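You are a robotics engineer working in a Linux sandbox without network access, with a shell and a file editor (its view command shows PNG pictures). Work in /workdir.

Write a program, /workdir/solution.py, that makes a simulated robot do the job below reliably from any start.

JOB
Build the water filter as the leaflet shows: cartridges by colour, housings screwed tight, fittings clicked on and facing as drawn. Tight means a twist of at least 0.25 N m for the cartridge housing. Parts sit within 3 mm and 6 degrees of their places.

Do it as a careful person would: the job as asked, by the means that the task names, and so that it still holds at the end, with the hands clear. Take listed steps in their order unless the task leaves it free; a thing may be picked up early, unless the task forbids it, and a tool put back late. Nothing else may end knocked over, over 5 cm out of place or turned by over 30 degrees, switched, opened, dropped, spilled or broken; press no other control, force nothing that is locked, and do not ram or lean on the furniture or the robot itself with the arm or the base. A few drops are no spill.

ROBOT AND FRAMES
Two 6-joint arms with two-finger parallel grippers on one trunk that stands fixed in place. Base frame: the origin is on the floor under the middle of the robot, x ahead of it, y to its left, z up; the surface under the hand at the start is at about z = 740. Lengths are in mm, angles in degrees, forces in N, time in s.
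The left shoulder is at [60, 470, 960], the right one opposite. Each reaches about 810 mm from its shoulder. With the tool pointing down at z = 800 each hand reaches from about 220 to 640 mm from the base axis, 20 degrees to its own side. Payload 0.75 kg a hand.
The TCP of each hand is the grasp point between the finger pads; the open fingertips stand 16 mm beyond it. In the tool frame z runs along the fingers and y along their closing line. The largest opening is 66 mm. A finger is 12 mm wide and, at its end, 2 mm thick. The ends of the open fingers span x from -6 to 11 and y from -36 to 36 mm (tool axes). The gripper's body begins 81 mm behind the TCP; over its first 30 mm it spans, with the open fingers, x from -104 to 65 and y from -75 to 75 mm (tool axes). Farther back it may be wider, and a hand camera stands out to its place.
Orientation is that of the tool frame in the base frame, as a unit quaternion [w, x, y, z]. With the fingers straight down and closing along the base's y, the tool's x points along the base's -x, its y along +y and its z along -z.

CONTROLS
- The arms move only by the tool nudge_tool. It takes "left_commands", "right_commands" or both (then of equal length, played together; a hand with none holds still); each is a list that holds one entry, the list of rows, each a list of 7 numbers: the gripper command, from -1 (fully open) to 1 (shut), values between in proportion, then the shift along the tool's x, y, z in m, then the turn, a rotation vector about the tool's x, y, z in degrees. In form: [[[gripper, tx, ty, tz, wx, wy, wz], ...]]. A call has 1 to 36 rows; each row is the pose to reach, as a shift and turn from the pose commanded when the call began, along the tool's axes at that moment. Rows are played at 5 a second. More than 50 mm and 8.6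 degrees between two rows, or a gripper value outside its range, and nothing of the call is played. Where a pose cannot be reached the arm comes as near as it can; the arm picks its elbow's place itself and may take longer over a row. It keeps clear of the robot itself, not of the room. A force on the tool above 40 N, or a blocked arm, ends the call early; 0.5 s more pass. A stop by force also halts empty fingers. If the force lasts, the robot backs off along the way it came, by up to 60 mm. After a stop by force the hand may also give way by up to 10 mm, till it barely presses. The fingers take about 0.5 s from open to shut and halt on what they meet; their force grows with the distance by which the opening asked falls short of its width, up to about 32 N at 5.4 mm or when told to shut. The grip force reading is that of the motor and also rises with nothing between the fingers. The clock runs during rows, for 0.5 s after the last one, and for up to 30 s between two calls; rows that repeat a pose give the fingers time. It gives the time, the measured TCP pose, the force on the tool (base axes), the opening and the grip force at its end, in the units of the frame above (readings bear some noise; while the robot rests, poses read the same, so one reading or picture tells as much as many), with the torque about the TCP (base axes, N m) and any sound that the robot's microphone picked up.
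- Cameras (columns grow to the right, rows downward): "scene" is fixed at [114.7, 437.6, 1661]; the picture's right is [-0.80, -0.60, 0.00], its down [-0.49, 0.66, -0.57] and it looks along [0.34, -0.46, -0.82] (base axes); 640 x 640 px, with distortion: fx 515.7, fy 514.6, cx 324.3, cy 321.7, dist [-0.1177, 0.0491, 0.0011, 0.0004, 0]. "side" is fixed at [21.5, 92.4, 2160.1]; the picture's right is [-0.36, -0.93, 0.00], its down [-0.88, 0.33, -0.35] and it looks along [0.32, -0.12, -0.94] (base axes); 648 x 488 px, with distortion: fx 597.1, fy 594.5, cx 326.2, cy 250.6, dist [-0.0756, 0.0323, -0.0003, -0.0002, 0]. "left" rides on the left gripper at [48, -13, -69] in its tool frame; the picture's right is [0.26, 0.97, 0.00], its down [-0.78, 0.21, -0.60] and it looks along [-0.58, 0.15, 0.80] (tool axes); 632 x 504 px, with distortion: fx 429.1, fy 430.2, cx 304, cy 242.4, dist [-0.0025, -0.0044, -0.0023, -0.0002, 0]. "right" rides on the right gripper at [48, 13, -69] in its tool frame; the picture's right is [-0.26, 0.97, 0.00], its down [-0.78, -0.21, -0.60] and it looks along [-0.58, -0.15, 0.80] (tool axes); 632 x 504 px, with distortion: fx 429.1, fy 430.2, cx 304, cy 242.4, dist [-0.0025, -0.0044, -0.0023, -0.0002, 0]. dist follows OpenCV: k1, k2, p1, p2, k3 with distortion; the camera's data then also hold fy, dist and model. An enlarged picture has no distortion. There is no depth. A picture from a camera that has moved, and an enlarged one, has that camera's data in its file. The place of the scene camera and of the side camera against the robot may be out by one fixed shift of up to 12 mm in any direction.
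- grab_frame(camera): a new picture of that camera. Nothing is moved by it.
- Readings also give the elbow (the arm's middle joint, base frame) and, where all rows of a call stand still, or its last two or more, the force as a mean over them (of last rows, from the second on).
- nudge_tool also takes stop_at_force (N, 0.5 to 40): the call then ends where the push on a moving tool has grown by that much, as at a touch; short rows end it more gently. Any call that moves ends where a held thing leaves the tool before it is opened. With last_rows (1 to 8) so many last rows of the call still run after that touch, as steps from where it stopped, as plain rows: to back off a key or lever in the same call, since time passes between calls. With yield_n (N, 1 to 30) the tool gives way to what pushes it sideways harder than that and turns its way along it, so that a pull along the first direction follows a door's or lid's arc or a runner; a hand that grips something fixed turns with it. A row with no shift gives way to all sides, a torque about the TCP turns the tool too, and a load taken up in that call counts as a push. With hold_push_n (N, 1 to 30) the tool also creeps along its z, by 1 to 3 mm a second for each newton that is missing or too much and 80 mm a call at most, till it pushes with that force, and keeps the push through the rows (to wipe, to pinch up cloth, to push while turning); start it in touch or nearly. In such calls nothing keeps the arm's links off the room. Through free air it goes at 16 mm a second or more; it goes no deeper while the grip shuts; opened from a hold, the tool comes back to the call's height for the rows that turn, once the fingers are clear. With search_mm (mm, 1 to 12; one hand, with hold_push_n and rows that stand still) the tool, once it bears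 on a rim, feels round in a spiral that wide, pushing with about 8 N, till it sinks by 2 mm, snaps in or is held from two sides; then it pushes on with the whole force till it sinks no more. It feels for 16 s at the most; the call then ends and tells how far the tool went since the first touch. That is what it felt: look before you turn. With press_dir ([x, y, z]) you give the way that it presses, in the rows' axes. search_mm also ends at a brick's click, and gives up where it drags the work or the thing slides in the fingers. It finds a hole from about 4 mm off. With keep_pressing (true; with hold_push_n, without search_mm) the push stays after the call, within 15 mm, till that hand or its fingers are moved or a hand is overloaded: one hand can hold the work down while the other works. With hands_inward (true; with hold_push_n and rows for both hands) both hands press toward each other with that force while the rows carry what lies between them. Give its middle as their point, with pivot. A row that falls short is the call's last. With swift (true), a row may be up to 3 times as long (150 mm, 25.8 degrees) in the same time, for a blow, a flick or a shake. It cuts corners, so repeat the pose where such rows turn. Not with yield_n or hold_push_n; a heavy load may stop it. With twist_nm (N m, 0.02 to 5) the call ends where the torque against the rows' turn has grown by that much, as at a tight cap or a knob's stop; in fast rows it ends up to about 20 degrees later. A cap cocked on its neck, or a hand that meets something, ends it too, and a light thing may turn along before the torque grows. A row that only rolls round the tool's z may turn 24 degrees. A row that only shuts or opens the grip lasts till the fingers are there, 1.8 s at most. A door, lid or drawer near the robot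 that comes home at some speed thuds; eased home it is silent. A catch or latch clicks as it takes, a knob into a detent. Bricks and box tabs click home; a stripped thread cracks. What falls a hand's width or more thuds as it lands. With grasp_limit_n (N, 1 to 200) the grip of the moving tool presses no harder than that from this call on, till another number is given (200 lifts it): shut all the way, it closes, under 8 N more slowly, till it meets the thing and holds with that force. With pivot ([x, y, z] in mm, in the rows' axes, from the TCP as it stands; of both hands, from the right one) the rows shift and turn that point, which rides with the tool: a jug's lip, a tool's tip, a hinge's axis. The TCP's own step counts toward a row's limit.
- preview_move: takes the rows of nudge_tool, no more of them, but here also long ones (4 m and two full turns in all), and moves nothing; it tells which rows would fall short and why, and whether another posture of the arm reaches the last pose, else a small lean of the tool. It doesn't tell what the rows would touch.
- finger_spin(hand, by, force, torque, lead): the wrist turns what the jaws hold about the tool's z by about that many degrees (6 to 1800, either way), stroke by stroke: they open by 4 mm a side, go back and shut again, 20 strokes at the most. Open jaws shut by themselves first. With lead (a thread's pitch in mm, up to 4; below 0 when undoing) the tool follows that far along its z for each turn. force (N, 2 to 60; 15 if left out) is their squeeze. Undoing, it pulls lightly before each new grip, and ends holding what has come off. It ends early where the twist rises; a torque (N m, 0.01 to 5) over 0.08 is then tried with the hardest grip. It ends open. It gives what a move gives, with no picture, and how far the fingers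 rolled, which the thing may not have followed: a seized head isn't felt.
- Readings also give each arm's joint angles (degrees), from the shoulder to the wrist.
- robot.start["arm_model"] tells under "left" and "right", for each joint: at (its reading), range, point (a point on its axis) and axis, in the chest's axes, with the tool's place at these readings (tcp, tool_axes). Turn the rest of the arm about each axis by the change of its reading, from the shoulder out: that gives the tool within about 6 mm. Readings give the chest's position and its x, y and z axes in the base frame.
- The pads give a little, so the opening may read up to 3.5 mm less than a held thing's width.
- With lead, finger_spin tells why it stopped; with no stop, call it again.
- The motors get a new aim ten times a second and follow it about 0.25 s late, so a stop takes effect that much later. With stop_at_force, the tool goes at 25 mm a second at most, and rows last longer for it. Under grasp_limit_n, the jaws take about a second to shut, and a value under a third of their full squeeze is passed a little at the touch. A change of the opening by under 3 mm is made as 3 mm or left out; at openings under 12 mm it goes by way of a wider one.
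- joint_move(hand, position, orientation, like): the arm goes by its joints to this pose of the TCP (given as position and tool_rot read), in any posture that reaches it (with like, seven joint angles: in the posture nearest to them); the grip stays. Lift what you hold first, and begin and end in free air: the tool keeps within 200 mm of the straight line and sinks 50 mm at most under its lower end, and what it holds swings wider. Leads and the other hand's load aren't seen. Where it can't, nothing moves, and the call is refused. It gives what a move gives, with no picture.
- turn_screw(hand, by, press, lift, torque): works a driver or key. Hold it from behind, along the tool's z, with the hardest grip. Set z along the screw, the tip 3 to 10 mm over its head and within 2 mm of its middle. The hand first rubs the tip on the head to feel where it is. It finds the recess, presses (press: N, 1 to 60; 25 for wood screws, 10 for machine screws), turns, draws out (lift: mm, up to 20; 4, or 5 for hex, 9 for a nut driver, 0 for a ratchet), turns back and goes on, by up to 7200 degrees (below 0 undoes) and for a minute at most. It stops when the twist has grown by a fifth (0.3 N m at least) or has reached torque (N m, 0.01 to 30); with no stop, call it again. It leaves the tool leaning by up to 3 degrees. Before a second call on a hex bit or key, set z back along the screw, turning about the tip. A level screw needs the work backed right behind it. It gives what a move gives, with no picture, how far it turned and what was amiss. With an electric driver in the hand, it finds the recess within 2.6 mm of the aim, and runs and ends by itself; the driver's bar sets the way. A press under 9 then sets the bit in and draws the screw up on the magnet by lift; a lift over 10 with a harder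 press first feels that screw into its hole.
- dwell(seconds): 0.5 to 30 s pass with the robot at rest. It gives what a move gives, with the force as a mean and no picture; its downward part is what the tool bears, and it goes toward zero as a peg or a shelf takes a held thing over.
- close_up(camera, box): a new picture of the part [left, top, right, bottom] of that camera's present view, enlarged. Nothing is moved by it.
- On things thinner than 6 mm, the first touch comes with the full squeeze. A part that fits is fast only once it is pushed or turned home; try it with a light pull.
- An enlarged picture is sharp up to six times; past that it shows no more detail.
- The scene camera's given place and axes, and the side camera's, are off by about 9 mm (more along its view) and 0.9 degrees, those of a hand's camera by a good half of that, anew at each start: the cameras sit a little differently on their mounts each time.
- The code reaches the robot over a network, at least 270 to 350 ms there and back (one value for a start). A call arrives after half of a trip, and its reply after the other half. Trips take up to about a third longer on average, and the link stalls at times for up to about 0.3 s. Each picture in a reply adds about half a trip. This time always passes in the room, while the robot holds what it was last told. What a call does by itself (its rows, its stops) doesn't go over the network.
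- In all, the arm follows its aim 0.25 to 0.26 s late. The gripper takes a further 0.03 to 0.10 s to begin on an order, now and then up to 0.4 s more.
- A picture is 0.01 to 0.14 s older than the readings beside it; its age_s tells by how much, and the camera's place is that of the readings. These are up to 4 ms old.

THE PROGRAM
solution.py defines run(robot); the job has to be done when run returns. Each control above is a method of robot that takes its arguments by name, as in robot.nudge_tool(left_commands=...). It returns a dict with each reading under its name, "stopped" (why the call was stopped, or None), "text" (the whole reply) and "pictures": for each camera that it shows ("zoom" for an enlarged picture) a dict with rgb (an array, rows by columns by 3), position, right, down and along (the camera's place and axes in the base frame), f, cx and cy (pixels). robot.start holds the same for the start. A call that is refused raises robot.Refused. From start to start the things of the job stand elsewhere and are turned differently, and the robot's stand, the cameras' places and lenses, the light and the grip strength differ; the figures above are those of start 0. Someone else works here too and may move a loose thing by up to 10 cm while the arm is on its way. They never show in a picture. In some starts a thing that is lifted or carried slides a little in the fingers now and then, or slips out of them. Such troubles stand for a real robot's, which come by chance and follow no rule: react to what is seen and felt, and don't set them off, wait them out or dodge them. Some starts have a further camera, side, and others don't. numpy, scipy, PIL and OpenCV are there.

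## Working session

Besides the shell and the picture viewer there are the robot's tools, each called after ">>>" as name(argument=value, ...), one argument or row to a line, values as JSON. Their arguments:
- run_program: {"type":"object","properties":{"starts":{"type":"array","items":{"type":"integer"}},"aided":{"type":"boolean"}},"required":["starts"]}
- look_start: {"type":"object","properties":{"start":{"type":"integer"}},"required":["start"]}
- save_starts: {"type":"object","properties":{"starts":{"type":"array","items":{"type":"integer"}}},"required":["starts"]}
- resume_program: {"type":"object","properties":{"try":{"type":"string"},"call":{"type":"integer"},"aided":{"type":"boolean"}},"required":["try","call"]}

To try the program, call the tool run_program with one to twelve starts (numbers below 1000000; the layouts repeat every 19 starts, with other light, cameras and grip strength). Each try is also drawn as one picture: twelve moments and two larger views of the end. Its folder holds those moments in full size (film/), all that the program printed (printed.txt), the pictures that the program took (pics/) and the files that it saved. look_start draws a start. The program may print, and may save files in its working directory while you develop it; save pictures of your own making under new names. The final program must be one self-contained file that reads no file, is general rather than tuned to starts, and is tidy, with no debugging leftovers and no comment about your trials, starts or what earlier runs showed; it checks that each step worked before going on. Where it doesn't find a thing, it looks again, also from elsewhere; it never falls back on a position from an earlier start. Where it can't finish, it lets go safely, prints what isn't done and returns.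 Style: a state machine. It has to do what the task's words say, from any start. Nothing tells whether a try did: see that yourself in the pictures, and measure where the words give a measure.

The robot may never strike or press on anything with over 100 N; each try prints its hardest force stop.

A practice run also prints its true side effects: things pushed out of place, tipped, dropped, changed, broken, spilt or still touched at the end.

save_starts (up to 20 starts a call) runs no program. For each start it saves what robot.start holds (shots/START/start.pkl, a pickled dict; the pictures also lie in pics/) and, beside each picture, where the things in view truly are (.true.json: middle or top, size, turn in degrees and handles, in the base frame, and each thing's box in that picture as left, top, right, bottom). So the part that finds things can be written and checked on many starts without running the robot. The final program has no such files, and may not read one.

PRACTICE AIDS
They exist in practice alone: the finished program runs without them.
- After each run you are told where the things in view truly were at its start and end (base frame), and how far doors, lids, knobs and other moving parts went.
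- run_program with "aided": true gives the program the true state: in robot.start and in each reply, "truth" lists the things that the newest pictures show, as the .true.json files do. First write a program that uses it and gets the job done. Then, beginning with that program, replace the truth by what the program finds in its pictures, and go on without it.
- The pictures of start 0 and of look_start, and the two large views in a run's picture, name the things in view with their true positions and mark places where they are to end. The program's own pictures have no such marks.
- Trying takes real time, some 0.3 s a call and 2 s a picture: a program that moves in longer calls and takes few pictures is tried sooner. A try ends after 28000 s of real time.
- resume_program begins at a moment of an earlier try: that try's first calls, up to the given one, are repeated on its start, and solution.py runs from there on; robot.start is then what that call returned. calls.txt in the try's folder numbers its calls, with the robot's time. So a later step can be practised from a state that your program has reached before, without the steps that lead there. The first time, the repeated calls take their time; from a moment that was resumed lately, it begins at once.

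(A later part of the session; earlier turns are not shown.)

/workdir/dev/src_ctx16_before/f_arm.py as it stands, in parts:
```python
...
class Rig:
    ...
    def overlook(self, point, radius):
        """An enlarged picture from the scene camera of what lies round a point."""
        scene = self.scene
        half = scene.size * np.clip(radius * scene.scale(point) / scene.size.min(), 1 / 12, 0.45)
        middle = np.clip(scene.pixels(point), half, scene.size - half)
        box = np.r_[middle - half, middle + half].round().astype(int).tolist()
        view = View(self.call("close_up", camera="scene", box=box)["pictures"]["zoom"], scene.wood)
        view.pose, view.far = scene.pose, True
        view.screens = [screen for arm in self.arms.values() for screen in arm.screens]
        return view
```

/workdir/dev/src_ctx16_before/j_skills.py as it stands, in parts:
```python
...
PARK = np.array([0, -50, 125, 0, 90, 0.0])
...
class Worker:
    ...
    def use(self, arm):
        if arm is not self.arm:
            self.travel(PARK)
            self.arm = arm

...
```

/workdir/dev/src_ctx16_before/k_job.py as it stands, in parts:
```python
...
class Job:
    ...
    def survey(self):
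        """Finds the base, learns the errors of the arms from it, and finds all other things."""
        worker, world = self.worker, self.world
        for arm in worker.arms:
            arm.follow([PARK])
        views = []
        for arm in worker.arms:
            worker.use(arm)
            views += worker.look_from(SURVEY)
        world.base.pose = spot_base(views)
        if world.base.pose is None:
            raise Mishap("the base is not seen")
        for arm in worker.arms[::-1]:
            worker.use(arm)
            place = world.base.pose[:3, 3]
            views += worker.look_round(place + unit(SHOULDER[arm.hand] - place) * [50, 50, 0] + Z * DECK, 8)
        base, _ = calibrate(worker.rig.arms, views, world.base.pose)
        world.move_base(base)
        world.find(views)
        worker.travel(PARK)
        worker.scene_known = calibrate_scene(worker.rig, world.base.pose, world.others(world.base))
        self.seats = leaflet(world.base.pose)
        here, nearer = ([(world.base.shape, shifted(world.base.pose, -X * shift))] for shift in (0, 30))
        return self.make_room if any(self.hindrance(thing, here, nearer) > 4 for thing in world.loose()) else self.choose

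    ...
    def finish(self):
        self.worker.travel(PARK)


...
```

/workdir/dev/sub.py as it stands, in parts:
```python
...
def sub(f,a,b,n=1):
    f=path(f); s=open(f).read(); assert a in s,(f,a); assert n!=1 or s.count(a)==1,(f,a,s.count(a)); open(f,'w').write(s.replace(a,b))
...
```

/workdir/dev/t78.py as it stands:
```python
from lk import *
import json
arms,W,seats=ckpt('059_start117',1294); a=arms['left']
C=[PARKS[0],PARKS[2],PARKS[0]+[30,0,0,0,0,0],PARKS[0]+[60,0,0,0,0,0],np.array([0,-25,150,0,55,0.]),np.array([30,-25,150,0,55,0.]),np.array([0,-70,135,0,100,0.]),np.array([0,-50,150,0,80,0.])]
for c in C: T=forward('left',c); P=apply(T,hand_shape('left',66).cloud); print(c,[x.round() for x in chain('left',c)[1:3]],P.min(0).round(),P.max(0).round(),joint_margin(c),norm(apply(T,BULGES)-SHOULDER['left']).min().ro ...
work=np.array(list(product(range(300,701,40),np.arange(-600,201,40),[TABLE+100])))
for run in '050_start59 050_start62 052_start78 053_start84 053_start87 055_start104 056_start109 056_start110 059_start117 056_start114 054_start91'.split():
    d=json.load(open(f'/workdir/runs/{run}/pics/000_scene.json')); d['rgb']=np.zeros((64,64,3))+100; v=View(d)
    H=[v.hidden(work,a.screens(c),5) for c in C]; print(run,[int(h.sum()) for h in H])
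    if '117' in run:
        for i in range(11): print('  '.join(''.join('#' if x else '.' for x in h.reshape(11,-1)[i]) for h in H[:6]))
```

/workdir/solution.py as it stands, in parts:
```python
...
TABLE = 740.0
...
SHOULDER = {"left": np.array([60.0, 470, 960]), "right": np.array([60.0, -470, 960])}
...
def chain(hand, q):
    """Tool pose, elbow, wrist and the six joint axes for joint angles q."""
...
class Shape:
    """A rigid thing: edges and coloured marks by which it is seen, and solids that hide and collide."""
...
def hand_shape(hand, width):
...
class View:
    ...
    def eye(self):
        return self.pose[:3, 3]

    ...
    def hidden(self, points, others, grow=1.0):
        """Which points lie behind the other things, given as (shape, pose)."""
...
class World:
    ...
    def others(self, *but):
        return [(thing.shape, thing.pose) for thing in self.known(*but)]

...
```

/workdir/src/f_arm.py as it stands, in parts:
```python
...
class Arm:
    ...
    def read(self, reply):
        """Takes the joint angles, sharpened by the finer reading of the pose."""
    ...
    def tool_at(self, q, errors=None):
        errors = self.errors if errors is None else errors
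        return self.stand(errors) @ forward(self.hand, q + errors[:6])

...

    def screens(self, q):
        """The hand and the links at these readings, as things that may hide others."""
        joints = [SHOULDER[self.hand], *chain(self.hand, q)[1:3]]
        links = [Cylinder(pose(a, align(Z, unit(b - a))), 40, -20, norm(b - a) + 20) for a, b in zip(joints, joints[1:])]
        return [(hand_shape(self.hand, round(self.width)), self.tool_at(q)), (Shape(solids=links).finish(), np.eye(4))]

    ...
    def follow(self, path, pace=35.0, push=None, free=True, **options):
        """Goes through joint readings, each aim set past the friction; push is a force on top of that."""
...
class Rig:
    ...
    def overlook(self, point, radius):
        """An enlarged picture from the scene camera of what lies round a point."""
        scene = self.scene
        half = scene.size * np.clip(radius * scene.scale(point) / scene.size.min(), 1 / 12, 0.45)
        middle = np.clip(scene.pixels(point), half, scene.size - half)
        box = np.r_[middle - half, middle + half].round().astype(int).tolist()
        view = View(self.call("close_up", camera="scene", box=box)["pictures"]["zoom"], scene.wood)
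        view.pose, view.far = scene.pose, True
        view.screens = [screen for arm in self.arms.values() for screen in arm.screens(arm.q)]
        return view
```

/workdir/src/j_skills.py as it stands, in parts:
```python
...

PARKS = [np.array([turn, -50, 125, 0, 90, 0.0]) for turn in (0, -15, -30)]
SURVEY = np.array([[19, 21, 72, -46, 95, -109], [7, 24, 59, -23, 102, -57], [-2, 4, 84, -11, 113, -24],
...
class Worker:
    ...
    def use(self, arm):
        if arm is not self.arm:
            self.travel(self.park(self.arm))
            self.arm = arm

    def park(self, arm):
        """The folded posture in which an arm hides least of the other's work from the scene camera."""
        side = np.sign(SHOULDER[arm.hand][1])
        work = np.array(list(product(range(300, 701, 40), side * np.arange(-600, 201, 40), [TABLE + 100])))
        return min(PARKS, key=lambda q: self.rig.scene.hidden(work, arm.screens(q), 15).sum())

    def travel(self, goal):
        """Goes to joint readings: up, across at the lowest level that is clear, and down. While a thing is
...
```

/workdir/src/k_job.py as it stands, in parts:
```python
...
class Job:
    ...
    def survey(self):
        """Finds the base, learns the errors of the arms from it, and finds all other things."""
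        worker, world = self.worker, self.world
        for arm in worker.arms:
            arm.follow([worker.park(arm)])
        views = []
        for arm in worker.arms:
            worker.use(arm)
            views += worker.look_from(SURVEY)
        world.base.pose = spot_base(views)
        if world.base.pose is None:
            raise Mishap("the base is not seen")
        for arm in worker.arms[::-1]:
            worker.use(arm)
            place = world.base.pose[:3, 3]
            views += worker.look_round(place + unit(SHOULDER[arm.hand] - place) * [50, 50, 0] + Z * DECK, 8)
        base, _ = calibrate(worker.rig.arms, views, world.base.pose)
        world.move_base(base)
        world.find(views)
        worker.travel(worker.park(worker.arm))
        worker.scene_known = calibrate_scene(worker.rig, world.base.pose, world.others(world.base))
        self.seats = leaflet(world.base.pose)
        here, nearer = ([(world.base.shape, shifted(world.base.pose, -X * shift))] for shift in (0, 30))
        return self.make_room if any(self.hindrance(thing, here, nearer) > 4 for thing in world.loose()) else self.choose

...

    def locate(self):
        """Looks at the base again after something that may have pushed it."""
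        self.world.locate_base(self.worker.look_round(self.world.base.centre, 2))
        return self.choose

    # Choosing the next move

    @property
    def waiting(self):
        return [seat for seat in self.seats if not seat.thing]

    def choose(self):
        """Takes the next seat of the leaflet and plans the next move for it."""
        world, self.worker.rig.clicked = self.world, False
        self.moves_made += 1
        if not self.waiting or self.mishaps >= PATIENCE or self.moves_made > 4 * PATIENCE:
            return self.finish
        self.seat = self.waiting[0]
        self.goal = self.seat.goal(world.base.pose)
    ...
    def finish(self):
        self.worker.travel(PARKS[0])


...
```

```bash
cd /workdir/dev; python3 t78.py 2>&1 | head -22; sed -n 318,340p ../src/k_job.py; ls ../runs/059_start117 | head -20; ls ../runs/059_start117/film | head -20
```

```text
[  0. -50. 125.   0.  90.   0.] [array([-131.,  470., 1199.]), array([ 159.,  470., 1276.])] [ 117.  394. 1066.] [ 286.  546. 1306.] 27.0 198.0
[-30. -50. 125.   0.  90.   0.] [array([-106.,  374., 1199.]), array([ 145.,  519., 1276.])] [ 102.  455. 1066.] [ 269.  614. 1306.] 27.0 198.0
[ 30. -50. 125.   0.  90.   0.] [array([-106.,  566., 1199.]), array([ 145.,  421., 1276.])] [ 102.  326. 1066.] [ 269.  485. 1306.] 27.0 198.0
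[ 60. -50. 125.   0.  90.   0.] [array([ -36.,  636., 1199.]), array([ 109.,  385., 1276.])] [  45.  261. 1066.] [ 204.  428. 1306.] 27.0 198.0
[  0. -25. 150.   0.  55.   0.] [array([ -12.,  470., 1257.]), array([ 233.,  470., 1085.])] [165. 394. 869.] [ 337.  546. 1105.] 2.0 106.0
[ 30. -25. 150.   0.  55.   0.] [array([  -3.,  506., 1257.]), array([ 210.,  383., 1085.])] [138. 305. 869.] [ 313.  461. 1105.] 2.0 106.0
[  0. -70. 135.   0. 100.   0.] [array([-201.,  470., 1119.]), array([  71.,  470., 1246.])] [  29.  394. 1035.] [ 198.  546. 1275.] 10.0 159.0
[  0. -50. 150.   0.  80.   0.] [array([-131.,  470., 1199.]), array([ 164.,  470., 1147.])] [ 96. 394. 931.] [ 268.  546. 1167.] 2.0 81.0
050_start59 [130, 95, 66, 7, 15, 21, 8, 10]
050_start62 [47, 27, 42, 2, 6, 11, 0, 4]
052_start78 [10, 0, 0, 0, 0, 4, 0, 0]
053_start84 [25, 16, 22, 0, 5, 10, 0, 2]
053_start87 [47, 18, 12, 0, 3, 8, 0, 3]
055_start104 [22, 2, 3, 0, 0, 6, 0, 0]
056_start109 [146, 98, 80, 9, 13, 18, 11, 9]
056_start110 [21, 0, 33, 0, 0, 4, 0, 0]
059_start117 [138, 113, 102, 22, 16, 20, 17, 13]
#####################  #####################  ####################.  #####.########.......  ...............######  .............########
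#####################  #####################  ###################..  ###....#####.........  ................#####  ..............#######
#####################  #####################  #################....  .......#.............  ..................###  ...............#####.
################.....  ###########..########  ################.....  .....................  ...................##  .....................
################.....  ####.........########  #########............  .....................  .....................  .....................
        self.worker.let_go(50 if self.seat.kind == "plug" else self.transfer.opening)
        if self.clicked:
            return self.accept
        if self.seat.kind != "housing":
            return self.check
        self.thing.seat, self.thing.pose = self.seat, self.seat.pose(self.world.base.pose)
        return self.tighten

    def tighten(self):
        twist = self.worker.screw(self.thing)
        if not twist:
            self.thing.seat, self.thing.pose, self.thing.travel = None, None, self.seat.travel
            raise Mishap("the housing does not get tight")
        print(f"A housing is tight with {twist:.2f} N m.")
        return self.accept

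    def press(self):
        """Presses a part home that has been let go in its place."""
        self.presses += 1
        if self.thing.kind != "seal":
            self.worker.press_top(self.thing, self.seat.local)
        elif self.off_seat(self.thing) > 1.7 and (self.presses % 2 or self.off_seat(self.thing) > 3.5):
            self.worker.centre_seal(self.thing, self.seat.local)
audit.jpg
c0071.pkl
c0111.pkl
c0142.pkl
c0228.pkl
c0244.pkl
c0268.pkl
c0303.pkl
c0325.pkl
c0362.pkl
c0386.pkl
c0410.pkl
c0540.pkl
c0665.pkl
c0684.pkl
c0794.pkl
c0807.pkl
c0816.pkl
c0837.pkl
c0855.pkl
00_0s.png
01_78s.png
02_221s.png
03_432s.png
04_842s.png
05_1153s.png
06_1422s.png
07_1956s.png
08_2668s.png
09_3291s.png
10_3867s.png
11_4383s.png
```

View /workdir/runs/059_start117/film/06_1422s.png

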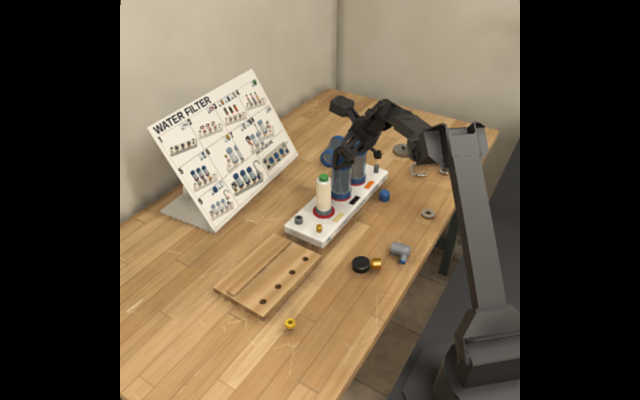

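```bash
cd /workdir/dev; grep -n "BULGES" ../src/*.py; python3 - <<'E'
import re
s=open('t78.py').read()
s=re.sub(r"C=\[.*\]\n","C=[np.array(c,float) for c in ([0,-50,125,0,90,0],[0,-70,135,0,100,0],[0,-65,130,0,100,0],[30,-65,130,0,100,0],[45,-60,125,0,95,0],[-20,-70,130,0,100,0],[0,-75,130,0,100,0],[0,-65,135,0,90,0])]\n",s,1)
s=s.replace("    if '117' in run:\n        for i in range(11): print('  '.join(''.join('#' if x else '.' for x in h.reshape(11,-1)[i]) for h in H[:6]))\n","")
open('t79.py','w').write(s)
E
python3 t79.py; grep -n "JOINT_RANGE =\|JOINT_LIMITS =" -A2 ../src/*.py
```

```text
../src/i_planner.py:6:BULGES = np.array([[-104, 0, -120], [68, 0, -85], [0, 76, -85], [0, -76, -85]])
../src/i_planner.py:88:    cramped = norm(apply(tools, BULGES) - SHOULDER[arm.hand]).min(-1) < 115
[  0. -50. 125.   0.  90.   0.] [array([-131.,  470., 1199.]), array([ 159.,  470., 1276.])] [ 117.  394. 1066.] [ 286.  546. 1306.] 27.0 198.0
[  0. -70. 135.   0. 100.   0.] [array([-201.,  470., 1119.]), array([  71.,  470., 1246.])] [  29.  394. 1035.] [ 198.  546. 1275.] 10.0 159.0
[  0. -65. 130.   0. 100.   0.] [array([-187.,  470., 1141.]), array([  85.,  470., 1268.])] [  43.  394. 1057.] [ 213.  546. 1297.] 15.0 180.0
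[ 30. -65. 130.   0. 100.   0.] [array([-154.,  593., 1141.]), array([  82.,  457., 1268.])] [  38.  363. 1057.] [ 205.  522. 1297.] 15.0 180.0
[ 45. -60. 125.   0.  95.   0.] [array([-102.,  632., 1162.]), array([  90.,  440., 1289.])] [  44.  327. 1083.] [ 203.  486. 1321.] 20.0 198.0
[-20. -70. 130.   0. 100.   0.] [array([-186.,  381., 1119.]), array([  59.,  469., 1269.])] [  16.  402. 1063.] [ 193.  564. 1301.] 10.0 180.0
[  0. -75. 130.   0. 100.   0.] [array([-214.,  470., 1096.]), array([  31.,  470., 1268.])] [ -11.  394. 1068.] [ 170.  546. 1302.] 5.0 180.0
[  0. -65. 135.   0.  90.   0.] [array([-187.,  470., 1141.]), array([  95.,  470., 1244.])] [  53.  394. 1038.] [ 229.  546. 1276.] 15.0 153.0
050_start59 [130, 8, 31, 15, 6, 11, 0, 35]
050_start62 [47, 0, 6, 4, 6, 0, 0, 11]
052_start78 [10, 0, 0, 0, 0, 0, 0, 0]
053_start84 [25, 0, 0, 0, 0, 0, 0, 3]
053_start87 [47, 0, 0, 0, 0, 0, 0, 0]
055_start104 [22, 0, 0, 0, 0, 0, 0, 0]
056_start109 [146, 11, 37, 19, 10, 12, 0, 34]
056_start110 [21, 0, 3, 2, 4, 0, 0, 2]
059_start117 [138, 17, 37, 32, 32, 19, 10, 33]
056_start114 [0, 0, 0, 0, 0, 0, 0, 0]
054_start91 [0, 0, 0, 0, 0, 0, 0, 0]
../src/a_geometry.py:141:JOINT_RANGE = np.array([[-115, 115], [-80, 69.8], [30, 152], [-160, 160], [6, 123], [-171, 171]])
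../src/a_geometry.py:142:JOINT_LIMITS = JOINT_RANGE + np.outer([3, 0, 3.5, 3, 2.5, 3], [-1, 1])
../src/a_geometry.py-143-
../src/a_geometry.py-144-<stdin>:3: DeprecationWarning: 'count' is passed as positional argument
```

```bash
cd /workdir/dev; python3 - <<'E'
from sub import sub
J='../src/j_skills.py'; K='../src/k_job.py'
sub(J,"PARKS = [np.array([turn, -50, 125, 0, 90, 0.0]) for turn in (0, -15, -30)]","PARK = np.array([0, -70, 135, 0, 100, 0.0])")
sub(J,"self.travel(self.park(self.arm))","self.travel(PARK)")
sub(J,'''    def park(self, arm):
        """The folded posture in which an arm hides least of the other's work from the scene camera."""
        side = np.sign(SHOULDER[arm.hand][1])
        work = np.array(list(product(range(300, 701, 40), side * np.arange(-600, 201, 40), [TABLE + 100])))
        return min(PARKS, key=lambda q: self.rig.scene.hidden(work, arm.screens(q), 15).sum())

''','')
sub(K,"arm.follow([worker.park(arm)])","arm.follow([PARK])")
sub(K,"worker.travel(worker.park(worker.arm))","worker.travel(PARK)")
sub(K,"self.worker.travel(PARKS[0])","self.worker.travel(PARK)")
F='../src/f_arm.py'
sub(F,'''    def screens(self, q):
        """The hand and the links at these readings, as things that may hide others."""
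        joints = [SHOULDER[self.hand], *chain(self.hand, q)[1:3]]''','''    @property
    def screens(self):
        """The hand and the links, as things that may hide others."""
        joints = [SHOULDER[self.hand], *chain(self.hand, self.q)[1:3]]''')
sub(F,"return [(hand_shape(self.hand, round(self.width)), self.tool_at(q)), (Shape(solids=links).finish(), np.eye(4))]","return [(hand_shape(self.hand, round(self.width)), self.tool), (Shape(solids=links).finish(), np.eye(4))]")
sub(F,"for screen in arm.screens(arm.q)]","for screen in arm.screens]")
E
sed -i 's/PARKS\[0\]/PARK/g' h.py; cd ..; grep -n "PARK\|screens" src/*.py dev/h.py dev/lk.py | cut -c1-170; dev/build.sh dev/h.py; python3 -c "import ast;ast.parse(open('solution.py').read())"
```

```text
src/d_vision.py:30:        self.screens, self.far = [], False
src/d_vision.py:58:        for shape, T in [*others, *self.screens]:
src/e_search.py:81:            for shape, T in view.screens:
src/f_arm.py:88:    def screens(self, q):
src/f_arm.py:98:        view.screens = [(fingers_shape(round(self.width)), self.tool)]
src/f_arm.py:221:        view.screens = [screen for arm in self.arms.values() for screen in arm.screens(arm.q)]
src/g_calibration.py:95:        view.screens = [(view.screens[0][0], view.arm.tool_at(view.q))]
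src/j_skills.py:5:PARKS = [np.array([turn, -50, 125, 0, 90, 0.0]) for turn in (0, -15, -30)]
src/j_skills.py:63:        return min(PARKS, key=lambda q: self.rig.scene.hidden(work, arm.screens(q), 15).sum())
src/k_job.py:416:        self.worker.travel(PARKS[0])
dev/h.py:197:def pack(v): return dict(pose=v.pose,screens=[(round(v.arm.width),v.screens[0][1])],hand=v.arm.hand,q=v.q,jpg=cv2.imencode('.jpg',v.rgb[...,::-1],[cv2.IMWRIT
dev/h.py:221:    if ims: cv2.imwrite('audit.jpg',np.vstack([np.hstack(ims[k:k+4]) for k in range(0,len(ims)-3,4)])[...,::-1]); w.travel(PARK)
dev/lk.py:6:        v.screens=[(hand_shape(L['hand'],round(L['width'])) if L.get('far') else fingers_shape(round(L['width'])),L['tool'])]; v.L=L; out[L['n']]=v
dev/lk.py:33:        v.screens=[(fingers_shape(w),P) for w,P in L['screens']]; views.append(v)
dev/lk.py:39:    v.screens=[(fingers_shape(w),P) for w,P in L['screens']]; return v
2926 solution.py
Traceback (most recent call last):
  File "<stdin>", line 3, in <module>
  File "/workdir/dev/sub.py", line 4, in sub
    f=path(f); s=open(f).read(); assert a in s,(f,a); assert n!=1 or s.count(a)==1,(f,a,s.count(a)); open(f,'w').write(s.replace(a,b))
                 ~~~~^^^
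FileNotFoundError: [Errno 2] No such file or directory: '/workdir/../src/j_skills.py'
```

```bash
cd /workdir/dev; cat sub.py; python3 - <<'E'
from sub import sub
J='src/j_skills.py'; K='src/k_job.py'
sub(J,"PARKS = [np.array([turn, -50, 125, 0, 90, 0.0]) for turn in (0, -15, -30)]","PARK = np.array([0, -70, 135, 0, 100, 0.0])")
sub(J,"self.travel(self.park(self.arm))","self.travel(PARK)")
sub(J,'''    def park(self, arm):
        """The folded posture in which an arm hides least of the other's work from the scene camera."""
        side = np.sign(SHOULDER[arm.hand][1])
        work = np.array(list(product(range(300, 701, 40), side * np.arange(-600, 201, 40), [TABLE + 100])))
        return min(PARKS, key=lambda q: self.rig.scene.hidden(work, arm.screens(q), 15).sum())

''','')
sub(K,"arm.follow([worker.park(arm)])","arm.follow([PARK])")
sub(K,"worker.travel(worker.park(worker.arm))","worker.travel(PARK)")
sub(K,"self.worker.travel(PARKS[0])","self.worker.travel(PARK)")
F='src/f_arm.py'
sub(F,'''    def screens(self, q):
        """The hand and the links at these readings, as things that may hide others."""
        joints = [SHOULDER[self.hand], *chain(self.hand, q)[1:3]]''','''    @property
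    def screens(self):
        """The hand and the links, as things that may hide others."""
        joints = [SHOULDER[self.hand], *chain(self.hand, self.q)[1:3]]''')
sub(F,"return [(hand_shape(self.hand, round(self.width)), self.tool_at(q)), (Shape(solids=links).finish(), np.eye(4))]","return [(hand_shape(self.hand, round(self.width)), self.tool), (Shape(solids=links).finish(), np.eye(4))]")
sub(F,"for screen in arm.screens(arm.q)]","for screen in arm.screens]")
E
cd ..; grep -n "PARK\|arm.screens" src/*.py dev/h.py dev/lk.py | cut -c1-170; dev/build.sh dev/h.py; python3 -c "import ast;ast.parse(open('solution.py').read())"
```

```text
import os
def path(f): return f if f.startswith('/') else '/workdir/'+f if '/' in f else '/workdir/src/'+f
def sub(f,a,b,n=1):
    f=path(f); s=open(f).read(); assert a in s,(f,a); assert n!=1 or s.count(a)==1,(f,a,s.count(a)); open(f,'w').write(s.replace(a,b))
def between(f,a,b,new):
    f=path(f); s=open(f).read(); assert s.count(a)==1,(a,s.count(a)); i=s.index(a); j=s.index(b,i+1) if b else len(s); open(f,'w').write(s[:i]+new+s[j:])
src/f_arm.py:222:        view.screens = [screen for arm in self.arms.values() for screen in arm.screens]
src/j_skills.py:5:PARK = np.array([0, -70, 135, 0, 100, 0.0])
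src/j_skills.py:56:            self.travel(PARK)
src/k_job.py:76:            arm.follow([PARK])
src/k_job.py:91:        worker.travel(PARK)
src/k_job.py:416:        self.worker.travel(PARK)
dev/h.py:221:    if ims: cv2.imwrite('audit.jpg',np.vstack([np.hstack(ims[k:k+4]) for k in range(0,len(ims)-3,4)])[...,::-1]); w.travel(PARK)
2921 solution.py
```

>>> run_program(
  starts=[116,117,120,123,124,125,126,127],
)

```text
start 116: the program ran to its end; ended at 173 s after 79 calls; force stops 0; side effects: none; picture: runs/060_start116/film.png
truly, at the start (base frame, mm): water filter base middle [540.0, 0.0, 770.0], turned -90.0 degrees; housing seal middle [589.0, 420.0, 766.0], turned -70.0 degrees; sediment cartridge middle [448.0, 234.0, 782.0], turned 110.0 degrees; cartridge plug middle [350.0, 323.0, 750.0], turned 119.0 degrees; housing seal middle [612.0, 356.0, 766.0], turned -70.0 degrees; carbon cartridge middle [336.0, 159.0, 782.0], turned 112.0 degrees; cartridge plug middle [420.0, 436.0, 750.0], turned 4.0 degrees; housing seal middle [635.0, 292.0, 766.0], turned -70.0 degrees; resin cartridge middle [330.0, 401.0, 782.0], turned 150.0 degrees; cartridge plug middle [387.0, 104.0, 750.0], turned 102.0 degrees; inlet strainer middle [415.0, 306.0, 751.0], turned -17.0 degrees; chrome collar middle [323.0, -59.0, 744.0], turned -80.0 degrees; chrome collar middle [415.0, -89.0, 744.0], turned 157.0 degrees; cartridge housing middle [603.0, -257.0, 768.0], turned 78.0 degrees; cartridge housing middle [653.0, -423.0, 768.0], turned -179.0 degrees; cartridge housing middle [501.0, -232.0, 768.0], turned -11.0 degrees
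truly, at the end (base frame, mm): water filter base middle [540.0, 0.0, 770.0], turned -90.0 degrees; housing seal middle [589.0, 420.0, 766.0], turned -70.0 degrees; sediment cartridge middle [448.0, 234.0, 782.0], turned 110.0 degrees; cartridge plug middle [350.0, 323.0, 750.0], turned 119.0 degrees; housing seal middle [612.0, 356.0, 766.0], turned -70.0 degrees; carbon cartridge middle [336.0, 159.0, 782.0], turned 112.0 degrees; cartridge plug middle [420.0, 436.0, 750.0], turned 4.0 degrees; housing seal middle [635.0, 292.0, 766.0], turned -70.0 degrees; resin cartridge middle [330.0, 401.0, 782.0], turned 150.0 degrees; cartridge plug middle [387.0, 104.0, 750.0], turned 102.0 degrees; inlet strainer middle [415.0, 306.0, 751.0], turned -17.0 degrees; chrome collar middle [323.0, -59.0, 744.0], turned -80.0 degrees; chrome collar middle [415.0, -89.0, 744.0], turned 157.0 degrees; cartridge housing middle [603.0, -257.0, 768.0], turned 78.0 degrees; cartridge housing middle [653.0, -423.0, 768.0], turned -179.0 degrees; cartridge housing middle [501.0, -232.0, 768.0], turned -11.0 degrees
Setback: the arm fell short.
Setback: stopped in row 23 (right hand): the arm was blocked (upper arm on something outside); the commanded pose is now the measured one.
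Setback: stopped in row 4 (right hand): the arm was blocked (upper arm on something outside); the commanded pose is now the measured one.
Setback: stopped in row 4 (right hand): the arm was blocked (upper arm on something outside); the commanded pose is now the measured one.
Setback: stopped in row 4 (right hand): the arm was blocked (upper arm on something outside); the commanded pose is now the measured one.
Setback: stopped in row 4 (right hand): the arm was blocked (upper arm on something outside); the commanded pose is now the measured one.
Setback: stopped in row 4 (right hand): the arm was blocked (upper arm on something outside); the commanded pose is now the measured one.
Setback: stopped in row 4 (right hand): the arm was blocked (upper arm on something outside); the commanded pose is now the measured one.
Setback: stopped in row 4 (right hand): the arm was blocked (upper arm on something outside); the commanded pose is now the measured one.
Setback: stopped in row 4 (right hand): the arm was blocked (upper arm on something outside); the commanded pose is now the measured one.
Setback: stopped in row 4 (right hand): the arm was blocked (upper arm on something outside); the commanded pose is now the measured one.
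Setback: stopped in row 4 (right hand): the arm was blocked (upper arm on something outside); the commanded pose is now the measured one.
Not done: the base was not found, so nothing is built.
seated 0 of 0 calls 79

start 117: the program ran to its end; ended at 19 s after 10 calls; force stops 0; side effects: none; picture: runs/060_start117/film.png
truly, at the start (base frame, mm): water filter base middle [540.0, 50.0, 770.0], turned -90.0 degrees; housing seal middle [564.0, 426.0, 766.0], turned -92.0 degrees; sediment cartridge middle [386.0, 279.0, 782.0], turned -96.0 degrees; cartridge plug middle [633.0, 529.0, 750.0], turned 112.0 degrees; housing seal middle [562.0, 358.0, 766.0], turned -92.0 degrees; carbon cartridge middle [380.0, 121.0, 782.0], turned -83.0 degrees; cartridge plug middle [323.0, 395.0, 750.0], turned 0.0 degrees; housing seal middle [560.0, 290.0, 766.0], turned -92.0 degrees; resin cartridge middle [423.0, 350.0, 782.0], turned -30.0 degrees; cartridge plug middle [437.0, 188.0, 750.0], turned 31.0 degrees; inlet strainer middle [417.0, 451.0, 751.0], turned -6.0 degrees; chrome collar middle [315.0, -30.0, 744.0], turned 29.0 degrees; chrome collar middle [346.0, -254.0, 744.0], turned 80.0 degrees; cartridge housing middle [671.0, -147.0, 768.0], turned -76.0 degrees; cartridge housing middle [675.0, -308.0, 768.0], turned 157.0 degrees; cartridge housing middle [520.0, -209.0, 768.0], turned -35.0 degrees
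truly, at the end (base frame, mm): water filter base middle [540.0, 50.0, 770.0], turned -90.0 degrees; housing seal middle [564.0, 426.0, 766.0], turned -92.0 degrees; sediment cartridge middle [386.0, 279.0, 782.0], turned -96.0 degrees; cartridge plug middle [633.0, 529.0, 750.0], turned 112.0 degrees; housing seal middle [562.0, 358.0, 766.0], turned -92.0 degrees; carbon cartridge middle [380.0, 121.0, 782.0], turned -83.0 degrees; cartridge plug middle [323.0, 395.0, 750.0], turned 0.0 degrees; housing seal middle [560.0, 290.0, 766.0], turned -92.0 degrees; resin cartridge middle [423.0, 350.0, 782.0], turned -30.0 degrees; cartridge plug middle [437.0, 188.0, 750.0], turned 31.0 degrees; inlet strainer middle [417.0, 451.0, 751.0], turned -6.0 degrees; chrome collar middle [315.0, -30.0, 744.0], turned 29.0 degrees; chrome collar middle [346.0, -254.0, 744.0], turned 80.0 degrees; cartridge housing middle [671.0, -147.0, 768.0], turned -76.0 degrees; cartridge housing middle [675.0, -308.0, 768.0], turned 157.0 degrees; cartridge housing middle [520.0, -209.0, 768.0], turned -35.0 degrees
Setback: stopped in row 20 (right hand): the arm was blocked (upper arm on something outside); the commanded pose is now the measured one.
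Setback: stopped in row 4 (right hand): the arm was blocked (upper arm on something outside); the commanded pose is now the measured one.
Setback: stopped in row 4 (right hand): the arm was blocked (upper arm on something outside); the commanded pose is now the measured one.
Not done: the base was not found, so nothing is built.
seated 0 of 0 calls 10

start 120: the program ran to its end; ended at 2490 s after 1028 calls; force stops 0; side effects: none; picture: runs/060_start120/film.png
truly, at the start (base frame, mm): water filter base middle [484.0, -99.0, 770.0], turned -90.0 degrees; housing seal middle [550.0, 308.0, 766.0], turned -95.0 degrees; sediment cartridge middle [353.0, 206.0, 782.0], turned 94.0 degrees; cartridge plug middle [337.0, 133.0, 750.0], turned 45.0 degrees; housing seal middle [544.0, 240.0, 766.0], turned -95.0 degrees; carbon cartridge middle [363.0, 71.0, 782.0], turned -160.0 degrees; cartridge plug middle [647.0, 249.0, 750.0], turned -17.0 degrees; housing seal middle [538.0, 172.0, 766.0], turned -95.0 degrees; resin cartridge middle [356.0, 278.0, 782.0], turned 144.0 degrees; cartridge plug middle [290.0, 101.0, 750.0], turned -64.0 degrees; inlet strainer middle [289.0, 6.0, 751.0], turned -154.0 degrees; chrome collar middle [593.0, -207.0, 744.0], turned 110.0 degrees; chrome collar middle [264.0, -154.0, 744.0], turned -46.0 degrees; cartridge housing middle [595.0, -316.0, 796.0], turned -67.0 degrees; cartridge housing middle [629.0, -432.0, 768.0], turned 162.0 degrees; cartridge housing middle [473.0, -345.0, 796.0], turned -92.0 degrees
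truly, at the end (base frame, mm): water filter base middle [480.0, -101.0, 770.0], turned -90.0 degrees; housing seal middle [480.0, -17.0, 772.0], turned 156.0 degrees; sediment cartridge middle [479.0, -17.0, 827.0], turned 64.0 degrees; cartridge plug middle [479.0, -101.0, 870.0], turned 26.0 degrees; housing seal middle [480.0, -185.0, 772.0], turned 124.0 degrees; carbon cartridge middle [479.0, -101.0, 827.0], turned -180.0 degrees; cartridge plug middle [480.0, -185.0, 870.0], turned -46.0 degrees; housing seal middle [480.0, -101.0, 772.0], turned -71.0 degrees; resin cartridge middle [480.0, -185.0, 827.0], turned -82.0 degrees; cartridge plug middle [479.0, -17.0, 870.0], turned -112.0 degrees; inlet strainer middle [508.0, 52.0, 783.0], turned -88.0 degrees; chrome collar middle [452.0, -253.0, 774.0], turned 89.0 degrees; chrome collar middle [511.0, -253.0, 774.0], turned -135.0 degrees; cartridge housing middle [480.0, -101.0, 831.0], turned -14.0 degrees; cartridge housing middle [480.0, -185.0, 831.0], turned -69.0 degrees; cartridge housing middle [479.0, -17.0, 831.0], turned -50.0 degrees
Setback: the arm fell short.
Setback: the plug is not where it was.
A housing is tight with 0.99 N m.
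A housing is tight with 0.57 N m.
A housing is tight with 0.78 N m.
The elbow has clicked on, 0.3 degrees off its line.
The gauge has clicked on, 0.8 degrees off its line.
The faucet has clicked on, 0.8 degrees off its line.
The water filter is built.
seated 19 of 19 calls 1028

start 123: the program ran to its end; ended at 3208 s after 1240 calls; force stops 0; side effects: none; picture: runs/060_start123/film.png
truly, at the start (base frame, mm): water filter base middle [517.0, -49.0, 770.0], turned -91.0 degrees; housing seal middle [636.0, 367.0, 766.0], turned -104.0 degrees; sediment cartridge middle [333.0, 172.0, 782.0], turned -174.0 degrees; cartridge plug middle [387.0, 141.0, 750.0], turned -124.0 degrees; housing seal middle [619.0, 301.0, 766.0], turned -104.0 degrees; carbon cartridge middle [320.0, -19.0, 782.0], turned -68.0 degrees; cartridge plug middle [613.0, 79.0, 750.0], turned 140.0 degrees; housing seal middle [603.0, 235.0, 766.0], turned -104.0 degrees; resin cartridge middle [449.0, 176.0, 782.0], turned 42.0 degrees; cartridge plug middle [309.0, 77.0, 750.0], turned -149.0 degrees; inlet strainer middle [347.0, 249.0, 751.0], turned -30.0 degrees; chrome collar middle [380.0, -505.0, 744.0], turned 165.0 degrees; chrome collar middle [515.0, -287.0, 744.0], turned -109.0 degrees; cartridge housing middle [641.0, -205.0, 796.0], turned -94.0 degrees; cartridge housing middle [749.0, -331.0, 768.0], turned -50.0 degrees; cartridge housing middle [398.0, -189.0, 796.0], turned -75.0 degrees
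truly, at the end (base frame, mm): water filter base middle [515.0, -50.0, 770.0], turned -91.0 degrees; housing seal middle [515.0, -50.0, 772.0], turned 161.0 degrees; sediment cartridge middle [516.0, 34.0, 827.0], turned -145.0 degrees; cartridge plug middle [517.0, 34.0, 870.0], turned -96.0 degrees; housing seal middle [513.0, -134.0, 772.0], turned -138.0 degrees; carbon cartridge middle [515.0, -50.0, 827.0], turned 31.0 degrees; cartridge plug middle [514.0, -134.0, 870.0], turned -159.0 degrees; housing seal middle [517.0, 33.0, 772.0], turned -89.0 degrees; resin cartridge middle [514.0, -134.0, 827.0], turned -120.0 degrees; cartridge plug middle [516.0, -50.0, 870.0], turned -180.0 degrees; inlet strainer middle [547.0, 101.0, 783.0], turned -173.0 degrees; chrome collar middle [542.0, -203.0, 774.0], turned -5.0 degrees; chrome collar middle [483.0, -202.0, 774.0], turned -160.0 degrees; cartridge housing middle [515.0, -50.0, 831.0], turned -53.0 degrees; cartridge housing middle [513.0, -134.0, 831.0], turned -91.0 degrees; cartridge housing middle [516.0, 34.0, 831.0], turned -23.0 degrees
Setback: stopped in row 4 (right hand): the arm was blocked (upper arm on something outside); the commanded pose is now the measured one.
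Setback: stopped in row 4 (right hand): the arm was blocked (upper arm on something outside); the commanded pose is now the measured one.
A housing is tight with 0.57 N m.
A housing is tight with 0.59 N m.
A housing is tight with 0.82 N m.
The elbow has clicked on, 0.5 degrees off its line.
Setback: the gauge is not where it was.
Setback: the gauge is not where it was.
The gauge has clicked on, 0.9 degrees off its line.
The faucet has clicked on, 0.2 degrees off its line.
Setback: the cap is not where it was.
The water filter is built.
seated 19 of 19 calls 1240

start 124: the program ran to its end; ended at 3422 s after 1286 calls; force stops 0; side effects: none; picture: runs/060_start124/film.png
truly, at the start (base frame, mm): water filter base middle [490.0, -100.0, 770.0], turned -90.0 degrees; housing seal middle [537.0, 284.0, 766.0], turned -91.0 degrees; sediment cartridge middle [275.0, 135.0, 782.0], turned 70.0 degrees; cartridge plug middle [403.0, 90.0, 750.0], turned -173.0 degrees; housing seal middle [535.0, 216.0, 766.0], turned -91.0 degrees; carbon cartridge middle [289.0, -100.0, 782.0], turned -153.0 degrees; cartridge plug middle [370.0, 145.0, 750.0], turned 96.0 degrees; housing seal middle [534.0, 148.0, 766.0], turned -91.0 degrees; resin cartridge middle [371.0, 223.0, 782.0], turned 123.0 degrees; cartridge plug middle [633.0, 111.0, 750.0], turned 58.0 degrees; inlet strainer middle [282.0, 226.0, 751.0], turned 84.0 degrees; chrome collar middle [571.0, -491.0, 744.0], turned 82.0 degrees; chrome collar middle [363.0, -81.0, 744.0], turned -179.0 degrees; cartridge housing middle [590.0, -364.0, 768.0], turned -113.0 degrees; cartridge housing middle [655.0, -506.0, 768.0], turned -67.0 degrees; cartridge housing middle [362.0,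 -256.0, 796.0], turned -113.0 degrees
truly, at the end (base frame, mm): water filter base middle [483.0, -101.0, 770.0], turned -88.0 degrees; housing seal middle [480.0, -17.0, 772.0], turned -12.0 degrees; sediment cartridge middle [480.0, -17.0, 827.0], turned 42.0 degrees; cartridge plug middle [483.0, -100.0, 870.0], turned -131.0 degrees; housing seal middle [483.0, -101.0, 772.0], turned -30.0 degrees; carbon cartridge middle [483.0, -100.0, 827.0], turned -41.0 degrees; cartridge plug middle [481.0, -17.0, 870.0], turned 129.0 degrees; housing seal middle [487.0, -184.0, 772.0], turned 3.0 degrees; resin cartridge middle [487.0, -184.0, 827.0], turned 66.0 degrees; cartridge plug middle [487.0, -184.0, 870.0], turned -169.0 degrees; inlet strainer middle [282.0, 226.0, 751.0], turned 84.0 degrees; chrome collar middle [571.0, -491.0, 744.0], turned 82.0 degrees; chrome collar middle [299.0, -43.0, 744.0], turned -179.0 degrees; cartridge housing middle [483.0, -101.0, 831.0], turned -177.0 degrees; cartridge housing middle [810.0, -426.0, 768.0], turned 27.0 degrees; cartridge housing middle [480.0, -17.0, 831.0], turned -132.0 degrees
Setback: the sediment is not where it was.
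A housing is tight with 0.73 N m.
A housing is tight with 0.42 N m.
Setback: the housing is not seen in the fingers.
Setback: stopped in row 1 (right hand): the held thing left the tool; the commanded pose is now the measured one.
Setback: there is no way to move the housing.
Setback: there is no way to move the housing.
Setback: there is no way to move the housing.
Setback: there is no way to move the housing.
Setback: there is no way to move the housing.
Setback: there is no way to move the housing.
Setback: there is no way to move the housing.
Setback: there is no way to move the housing.
Not done: step 5: housing, step 6: strainer, step 7: elbow, step 7: gauge, step 8: collar, step 8: collar, step 9: faucet, step 9: cap.
seated 11 of 19 calls 1286

start 125: the program ran to its end; ended at 148 s after 68 calls; force stops 0; side effects: none; picture: runs/060_start125/film.png
truly, at the start (base frame, mm): water filter base middle [490.0, 0.0, 770.0], turned -90.0 degrees; housing seal middle [576.0, 376.0, 766.0], turned -94.0 degrees; sediment cartridge middle [389.0, 243.0, 782.0], turned -84.0 degrees; cartridge plug middle [376.0, 332.0, 750.0], turned 167.0 degrees; housing seal middle [571.0, 308.0, 766.0], turned -94.0 degrees; carbon cartridge middle [311.0, 99.0, 782.0], turned -122.0 degrees; cartridge plug middle [273.0, 332.0, 750.0], turned -148.0 degrees; housing seal middle [565.0, 241.0, 766.0], turned -94.0 degrees; resin cartridge middle [396.0, 404.0, 782.0], turned -54.0 degrees; cartridge plug middle [606.0, 74.0, 750.0], turned -138.0 degrees; inlet strainer middle [622.0, 164.0, 751.0], turned 171.0 degrees; chrome collar middle [488.0, -404.0, 744.0], turned -82.0 degrees; chrome collar middle [697.0, -427.0, 744.0], turned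 115.0 degrees; cartridge housing middle [619.0, -208.0, 768.0], turned 65.0 degrees; cartridge housing middle [676.0, -318.0, 768.0], turned 6.0 degrees; cartridge housing middle [387.0, -243.0, 796.0], turned -84.0 degrees
truly, at the end (base frame, mm): water filter base middle [490.0, 0.0, 770.0], turned -90.0 degrees; housing seal middle [576.0, 376.0, 766.0], turned -94.0 degrees; sediment cartridge middle [389.0, 243.0, 782.0], turned -84.0 degrees; cartridge plug middle [376.0, 332.0, 750.0], turned 167.0 degrees; housing seal middle [571.0, 308.0, 766.0], turned -94.0 degrees; carbon cartridge middle [311.0, 99.0, 782.0], turned -122.0 degrees; cartridge plug middle [273.0, 332.0, 750.0], turned -148.0 degrees; housing seal middle [565.0, 241.0, 766.0], turned -94.0 degrees; resin cartridge middle [396.0, 404.0, 782.0], turned -54.0 degrees; cartridge plug middle [606.0, 74.0, 750.0], turned -138.0 degrees; inlet strainer middle [622.0, 164.0, 751.0], turned 171.0 degrees; chrome collar middle [488.0, -404.0, 744.0], turned -82.0 degrees; chrome collar middle [697.0, -427.0, 744.0], turned 115.0 degrees; cartridge housing middle [619.0, -208.0, 768.0], turned 65.0 degrees; cartridge housing middle [676.0, -318.0, 768.0], turned 6.0 degrees; cartridge housing middle [387.0, -243.0, 796.0], turned -84.0 degrees
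Setback: stopped in row 23 (right hand): the arm was blocked (upper arm on something outside); the commanded pose is now the measured one.
Setback: stopped in row 4 (right hand): the arm was blocked (upper arm on something outside); the commanded pose is now the measured one.
Setback: stopped in row 3 (right hand): the arm was blocked (upper arm on something outside); the commanded pose is now the measured one.
Setback: stopped in row 3 (right hand): the arm was blocked (upper arm on something outside); the commanded pose is now the measured one.
Setback: stopped in row 4 (right hand): the arm was blocked (upper arm on something outside); the commanded pose is now the measured one.
Setback: stopped in row 3 (right hand): the arm was blocked (upper arm on something outside); the commanded pose is now the measured one.
Setback: stopped in row 3 (right hand): the arm was blocked (upper arm on something outside); the commanded pose is now the measured one.
Not done: the base was not found, so nothing is built.
seated 0 of 0 calls 68

start 126: the program ran to its end; ended at 3264 s after 1294 calls; force stops 0; side effects: none; picture: runs/060_start126/film.png
truly, at the start (base frame, mm): water filter base middle [525.0, -140.0, 770.0], turned -92.0 degrees; housing seal middle [593.0, 281.0, 766.0], turned -68.0 degrees; sediment cartridge middle [385.0, -7.0, 782.0], turned 132.0 degrees; cartridge plug middle [378.0, 273.0, 750.0], turned -104.0 degrees; housing seal middle [619.0, 218.0, 766.0], turned -68.0 degrees; carbon cartridge middle [419.0, -105.0, 782.0], turned 127.0 degrees; cartridge plug middle [672.0, -133.0, 750.0], turned -96.0 degrees; housing seal middle [644.0, 155.0, 766.0], turned -68.0 degrees; resin cartridge middle [363.0,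 147.0, 782.0], turned 144.0 degrees; cartridge plug middle [363.0, 213.0, 750.0], turned -112.0 degrees; inlet strainer middle [626.0, -98.0, 751.0], turned 162.0 degrees; chrome collar middle [344.0, -425.0, 744.0], turned 10.0 degrees; chrome collar middle [644.0, -266.0, 744.0], turned -30.0 degrees; cartridge housing middle [697.0, -450.0, 768.0], turned -26.0 degrees; cartridge housing middle [735.0, -556.0, 768.0], turned -9.0 degrees; cartridge housing middle [483.0, -388.0, 796.0], turned -65.0 degrees
truly, at the end (base frame, mm): water filter base middle [521.0, -142.0, 770.0], turned -92.0 degrees; housing seal middle [521.0, -142.0, 772.0], turned -163.0 degrees; sediment cartridge middle [525.0, -58.0, 827.0], turned -150.0 degrees; cartridge plug middle [525.0, -57.0, 870.0], turned -70.0 degrees; housing seal middle [525.0, -57.0, 772.0], turned -68.0 degrees; carbon cartridge middle [522.0, -141.0, 827.0], turned 115.0 degrees; cartridge plug middle [518.0, -225.0, 870.0], turned -8.0 degrees; housing seal middle [517.0, -225.0, 772.0], turned 59.0 degrees; resin cartridge middle [518.0, -225.0, 827.0], turned -149.0 degrees; cartridge plug middle [522.0, -142.0, 870.0], turned -78.0 degrees; inlet strainer middle [558.0, 9.0, 783.0], turned 84.0 degrees; chrome collar middle [544.0, -295.0, 774.0], turned -145.0 degrees; chrome collar middle [485.0, -292.0, 774.0], turned 37.0 degrees; cartridge housing middle [521.0, -142.0, 831.0], turned 131.0 degrees; cartridge housing middle [517.0, -225.0, 831.0], turned -83.0 degrees; cartridge housing middle [525.0, -58.0, 831.0], turned -11.0 degrees
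Setback: the arm fell short.
Setback: the arm fell short.
Setback: the arm fell short.
Setback: the arm fell short.
Setback: the arm fell short.
Setback: the arm fell short.
Setback: the arm fell short.
A housing is tight with 0.68 N m.
A housing is tight with 0.64 N m.
A housing is tight with 0.52 N m.
Setback: the arm fell short.
Setback: the hand is held up.
Setback: the arm fell short.
The elbow has clicked on, 0.3 degrees off its line.
Setback: the arm fell short.
The gauge has clicked on, 0.9 degrees off its line.
The faucet has clicked on, 0.2 degrees off its line.
The water filter is built.
seated 19 of 19 calls 1294

start 127: the program ran to its end; ended at 164 s after 78 calls; force stops 0; side effects: none; picture: runs/060_start127/film.png
truly, at the start (base frame, mm): water filter base middle [509.0, 66.0, 770.0], turned -81.0 degrees; housing seal middle [503.0, 486.0, 766.0], turned -86.0 degrees; sediment cartridge middle [334.0, 238.0, 782.0], turned 15.0 degrees; cartridge plug middle [307.0, 290.0, 750.0], turned 77.0 degrees; housing seal middle [508.0, 418.0, 766.0], turned -86.0 degrees; carbon cartridge middle [295.0, 139.0, 782.0], turned 33.0 degrees; cartridge plug middle [700.0, 322.0, 750.0], turned 70.0 degrees; housing seal middle [512.0, 350.0, 766.0], turned -86.0 degrees; resin cartridge middle [351.0, 443.0, 782.0], turned 73.0 degrees; cartridge plug middle [376.0, 144.0, 750.0], turned 152.0 degrees; inlet strainer middle [659.0, 113.0, 751.0], turned -63.0 degrees; chrome collar middle [535.0, -277.0, 744.0], turned -91.0 degrees; chrome collar middle [280.0, -102.0, 744.0], turned -129.0 degrees; cartridge housing middle [581.0, -179.0, 768.0], turned 3.0 degrees; cartridge housing middle [582.0, -389.0, 768.0],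 turned 81.0 degrees; cartridge housing middle [453.0, -228.0, 796.0], turned -95.0 degrees
truly, at the end (base frame, mm): water filter base middle [509.0, 66.0, 770.0], turned -81.0 degrees; housing seal middle [503.0, 486.0, 766.0], turned -86.0 degrees; sediment cartridge middle [334.0, 238.0, 782.0], turned 15.0 degrees; cartridge plug middle [307.0, 290.0, 750.0], turned 77.0 degrees; housing seal middle [508.0, 418.0, 766.0], turned -86.0 degrees; carbon cartridge middle [295.0, 139.0, 782.0], turned 33.0 degrees; cartridge plug middle [700.0, 322.0, 750.0], turned 70.0 degrees; housing seal middle [512.0, 350.0, 766.0], turned -86.0 degrees; resin cartridge middle [351.0, 443.0, 782.0], turned 73.0 degrees; cartridge plug middle [376.0, 144.0, 750.0], turned 152.0 degrees; inlet strainer middle [659.0, 113.0, 751.0], turned -63.0 degrees; chrome collar middle [535.0, -277.0, 744.0], turned -91.0 degrees; chrome collar middle [280.0, -102.0, 744.0], turned -129.0 degrees; cartridge housing middle [581.0, -179.0, 768.0], turned 3.0 degrees; cartridge housing middle [582.0, -389.0, 768.0], turned 81.0 degrees; cartridge housing middle [453.0, -228.0, 796.0], turned -95.0 degrees
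Setback: stopped in row 23 (right hand): the arm was blocked; the commanded pose is now the measured one.
Setback: stopped in row 4 (right hand): the arm was blocked (upper arm on something outside); the commanded pose is now the measured one.
Setback: stopped in row 4 (right hand): the arm was blocked (upper arm on something outside); the commanded pose is now the measured one.
Setback: stopped in row 4 (right hand): the arm was blocked (upper arm on something outside); the commanded pose is now the measured one.
Setback: stopped in row 4 (right hand): the arm was blocked (upper arm on something outside); the commanded pose is now the measured one.
Setback: stopped in row 4 (right hand): the arm was blocked (upper arm on something outside); the commanded pose is now the measured one.
Setback: stopped in row 4 (right hand): the arm was blocked (upper arm on something outside); the commanded pose is now the measured one.
Setback: stopped in row 4 (right hand): the arm was blocked (upper arm on something outside); the commanded pose is now the measured one.
Setback: stopped in row 4 (right hand): the arm was blocked (upper arm on something outside); the commanded pose is now the measured one.
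Setback: stopped in row 4 (right hand): the arm was blocked (upper arm on something outside); the commanded pose is now the measured one.
Setback: stopped in row 4 (right hand): the arm was blocked (upper arm on something outside); the commanded pose is now the measured one.
Setback: stopped in row 4 (right hand): the arm was blocked (upper arm on something outside); the commanded pose is now the measured one.
Setback: stopped in row 4 (right hand): the arm was blocked (upper arm on something outside); the commanded pose is now the measured one.
Not done: the base was not found, so nothing is built.
seated 0 of 0 calls 78
```

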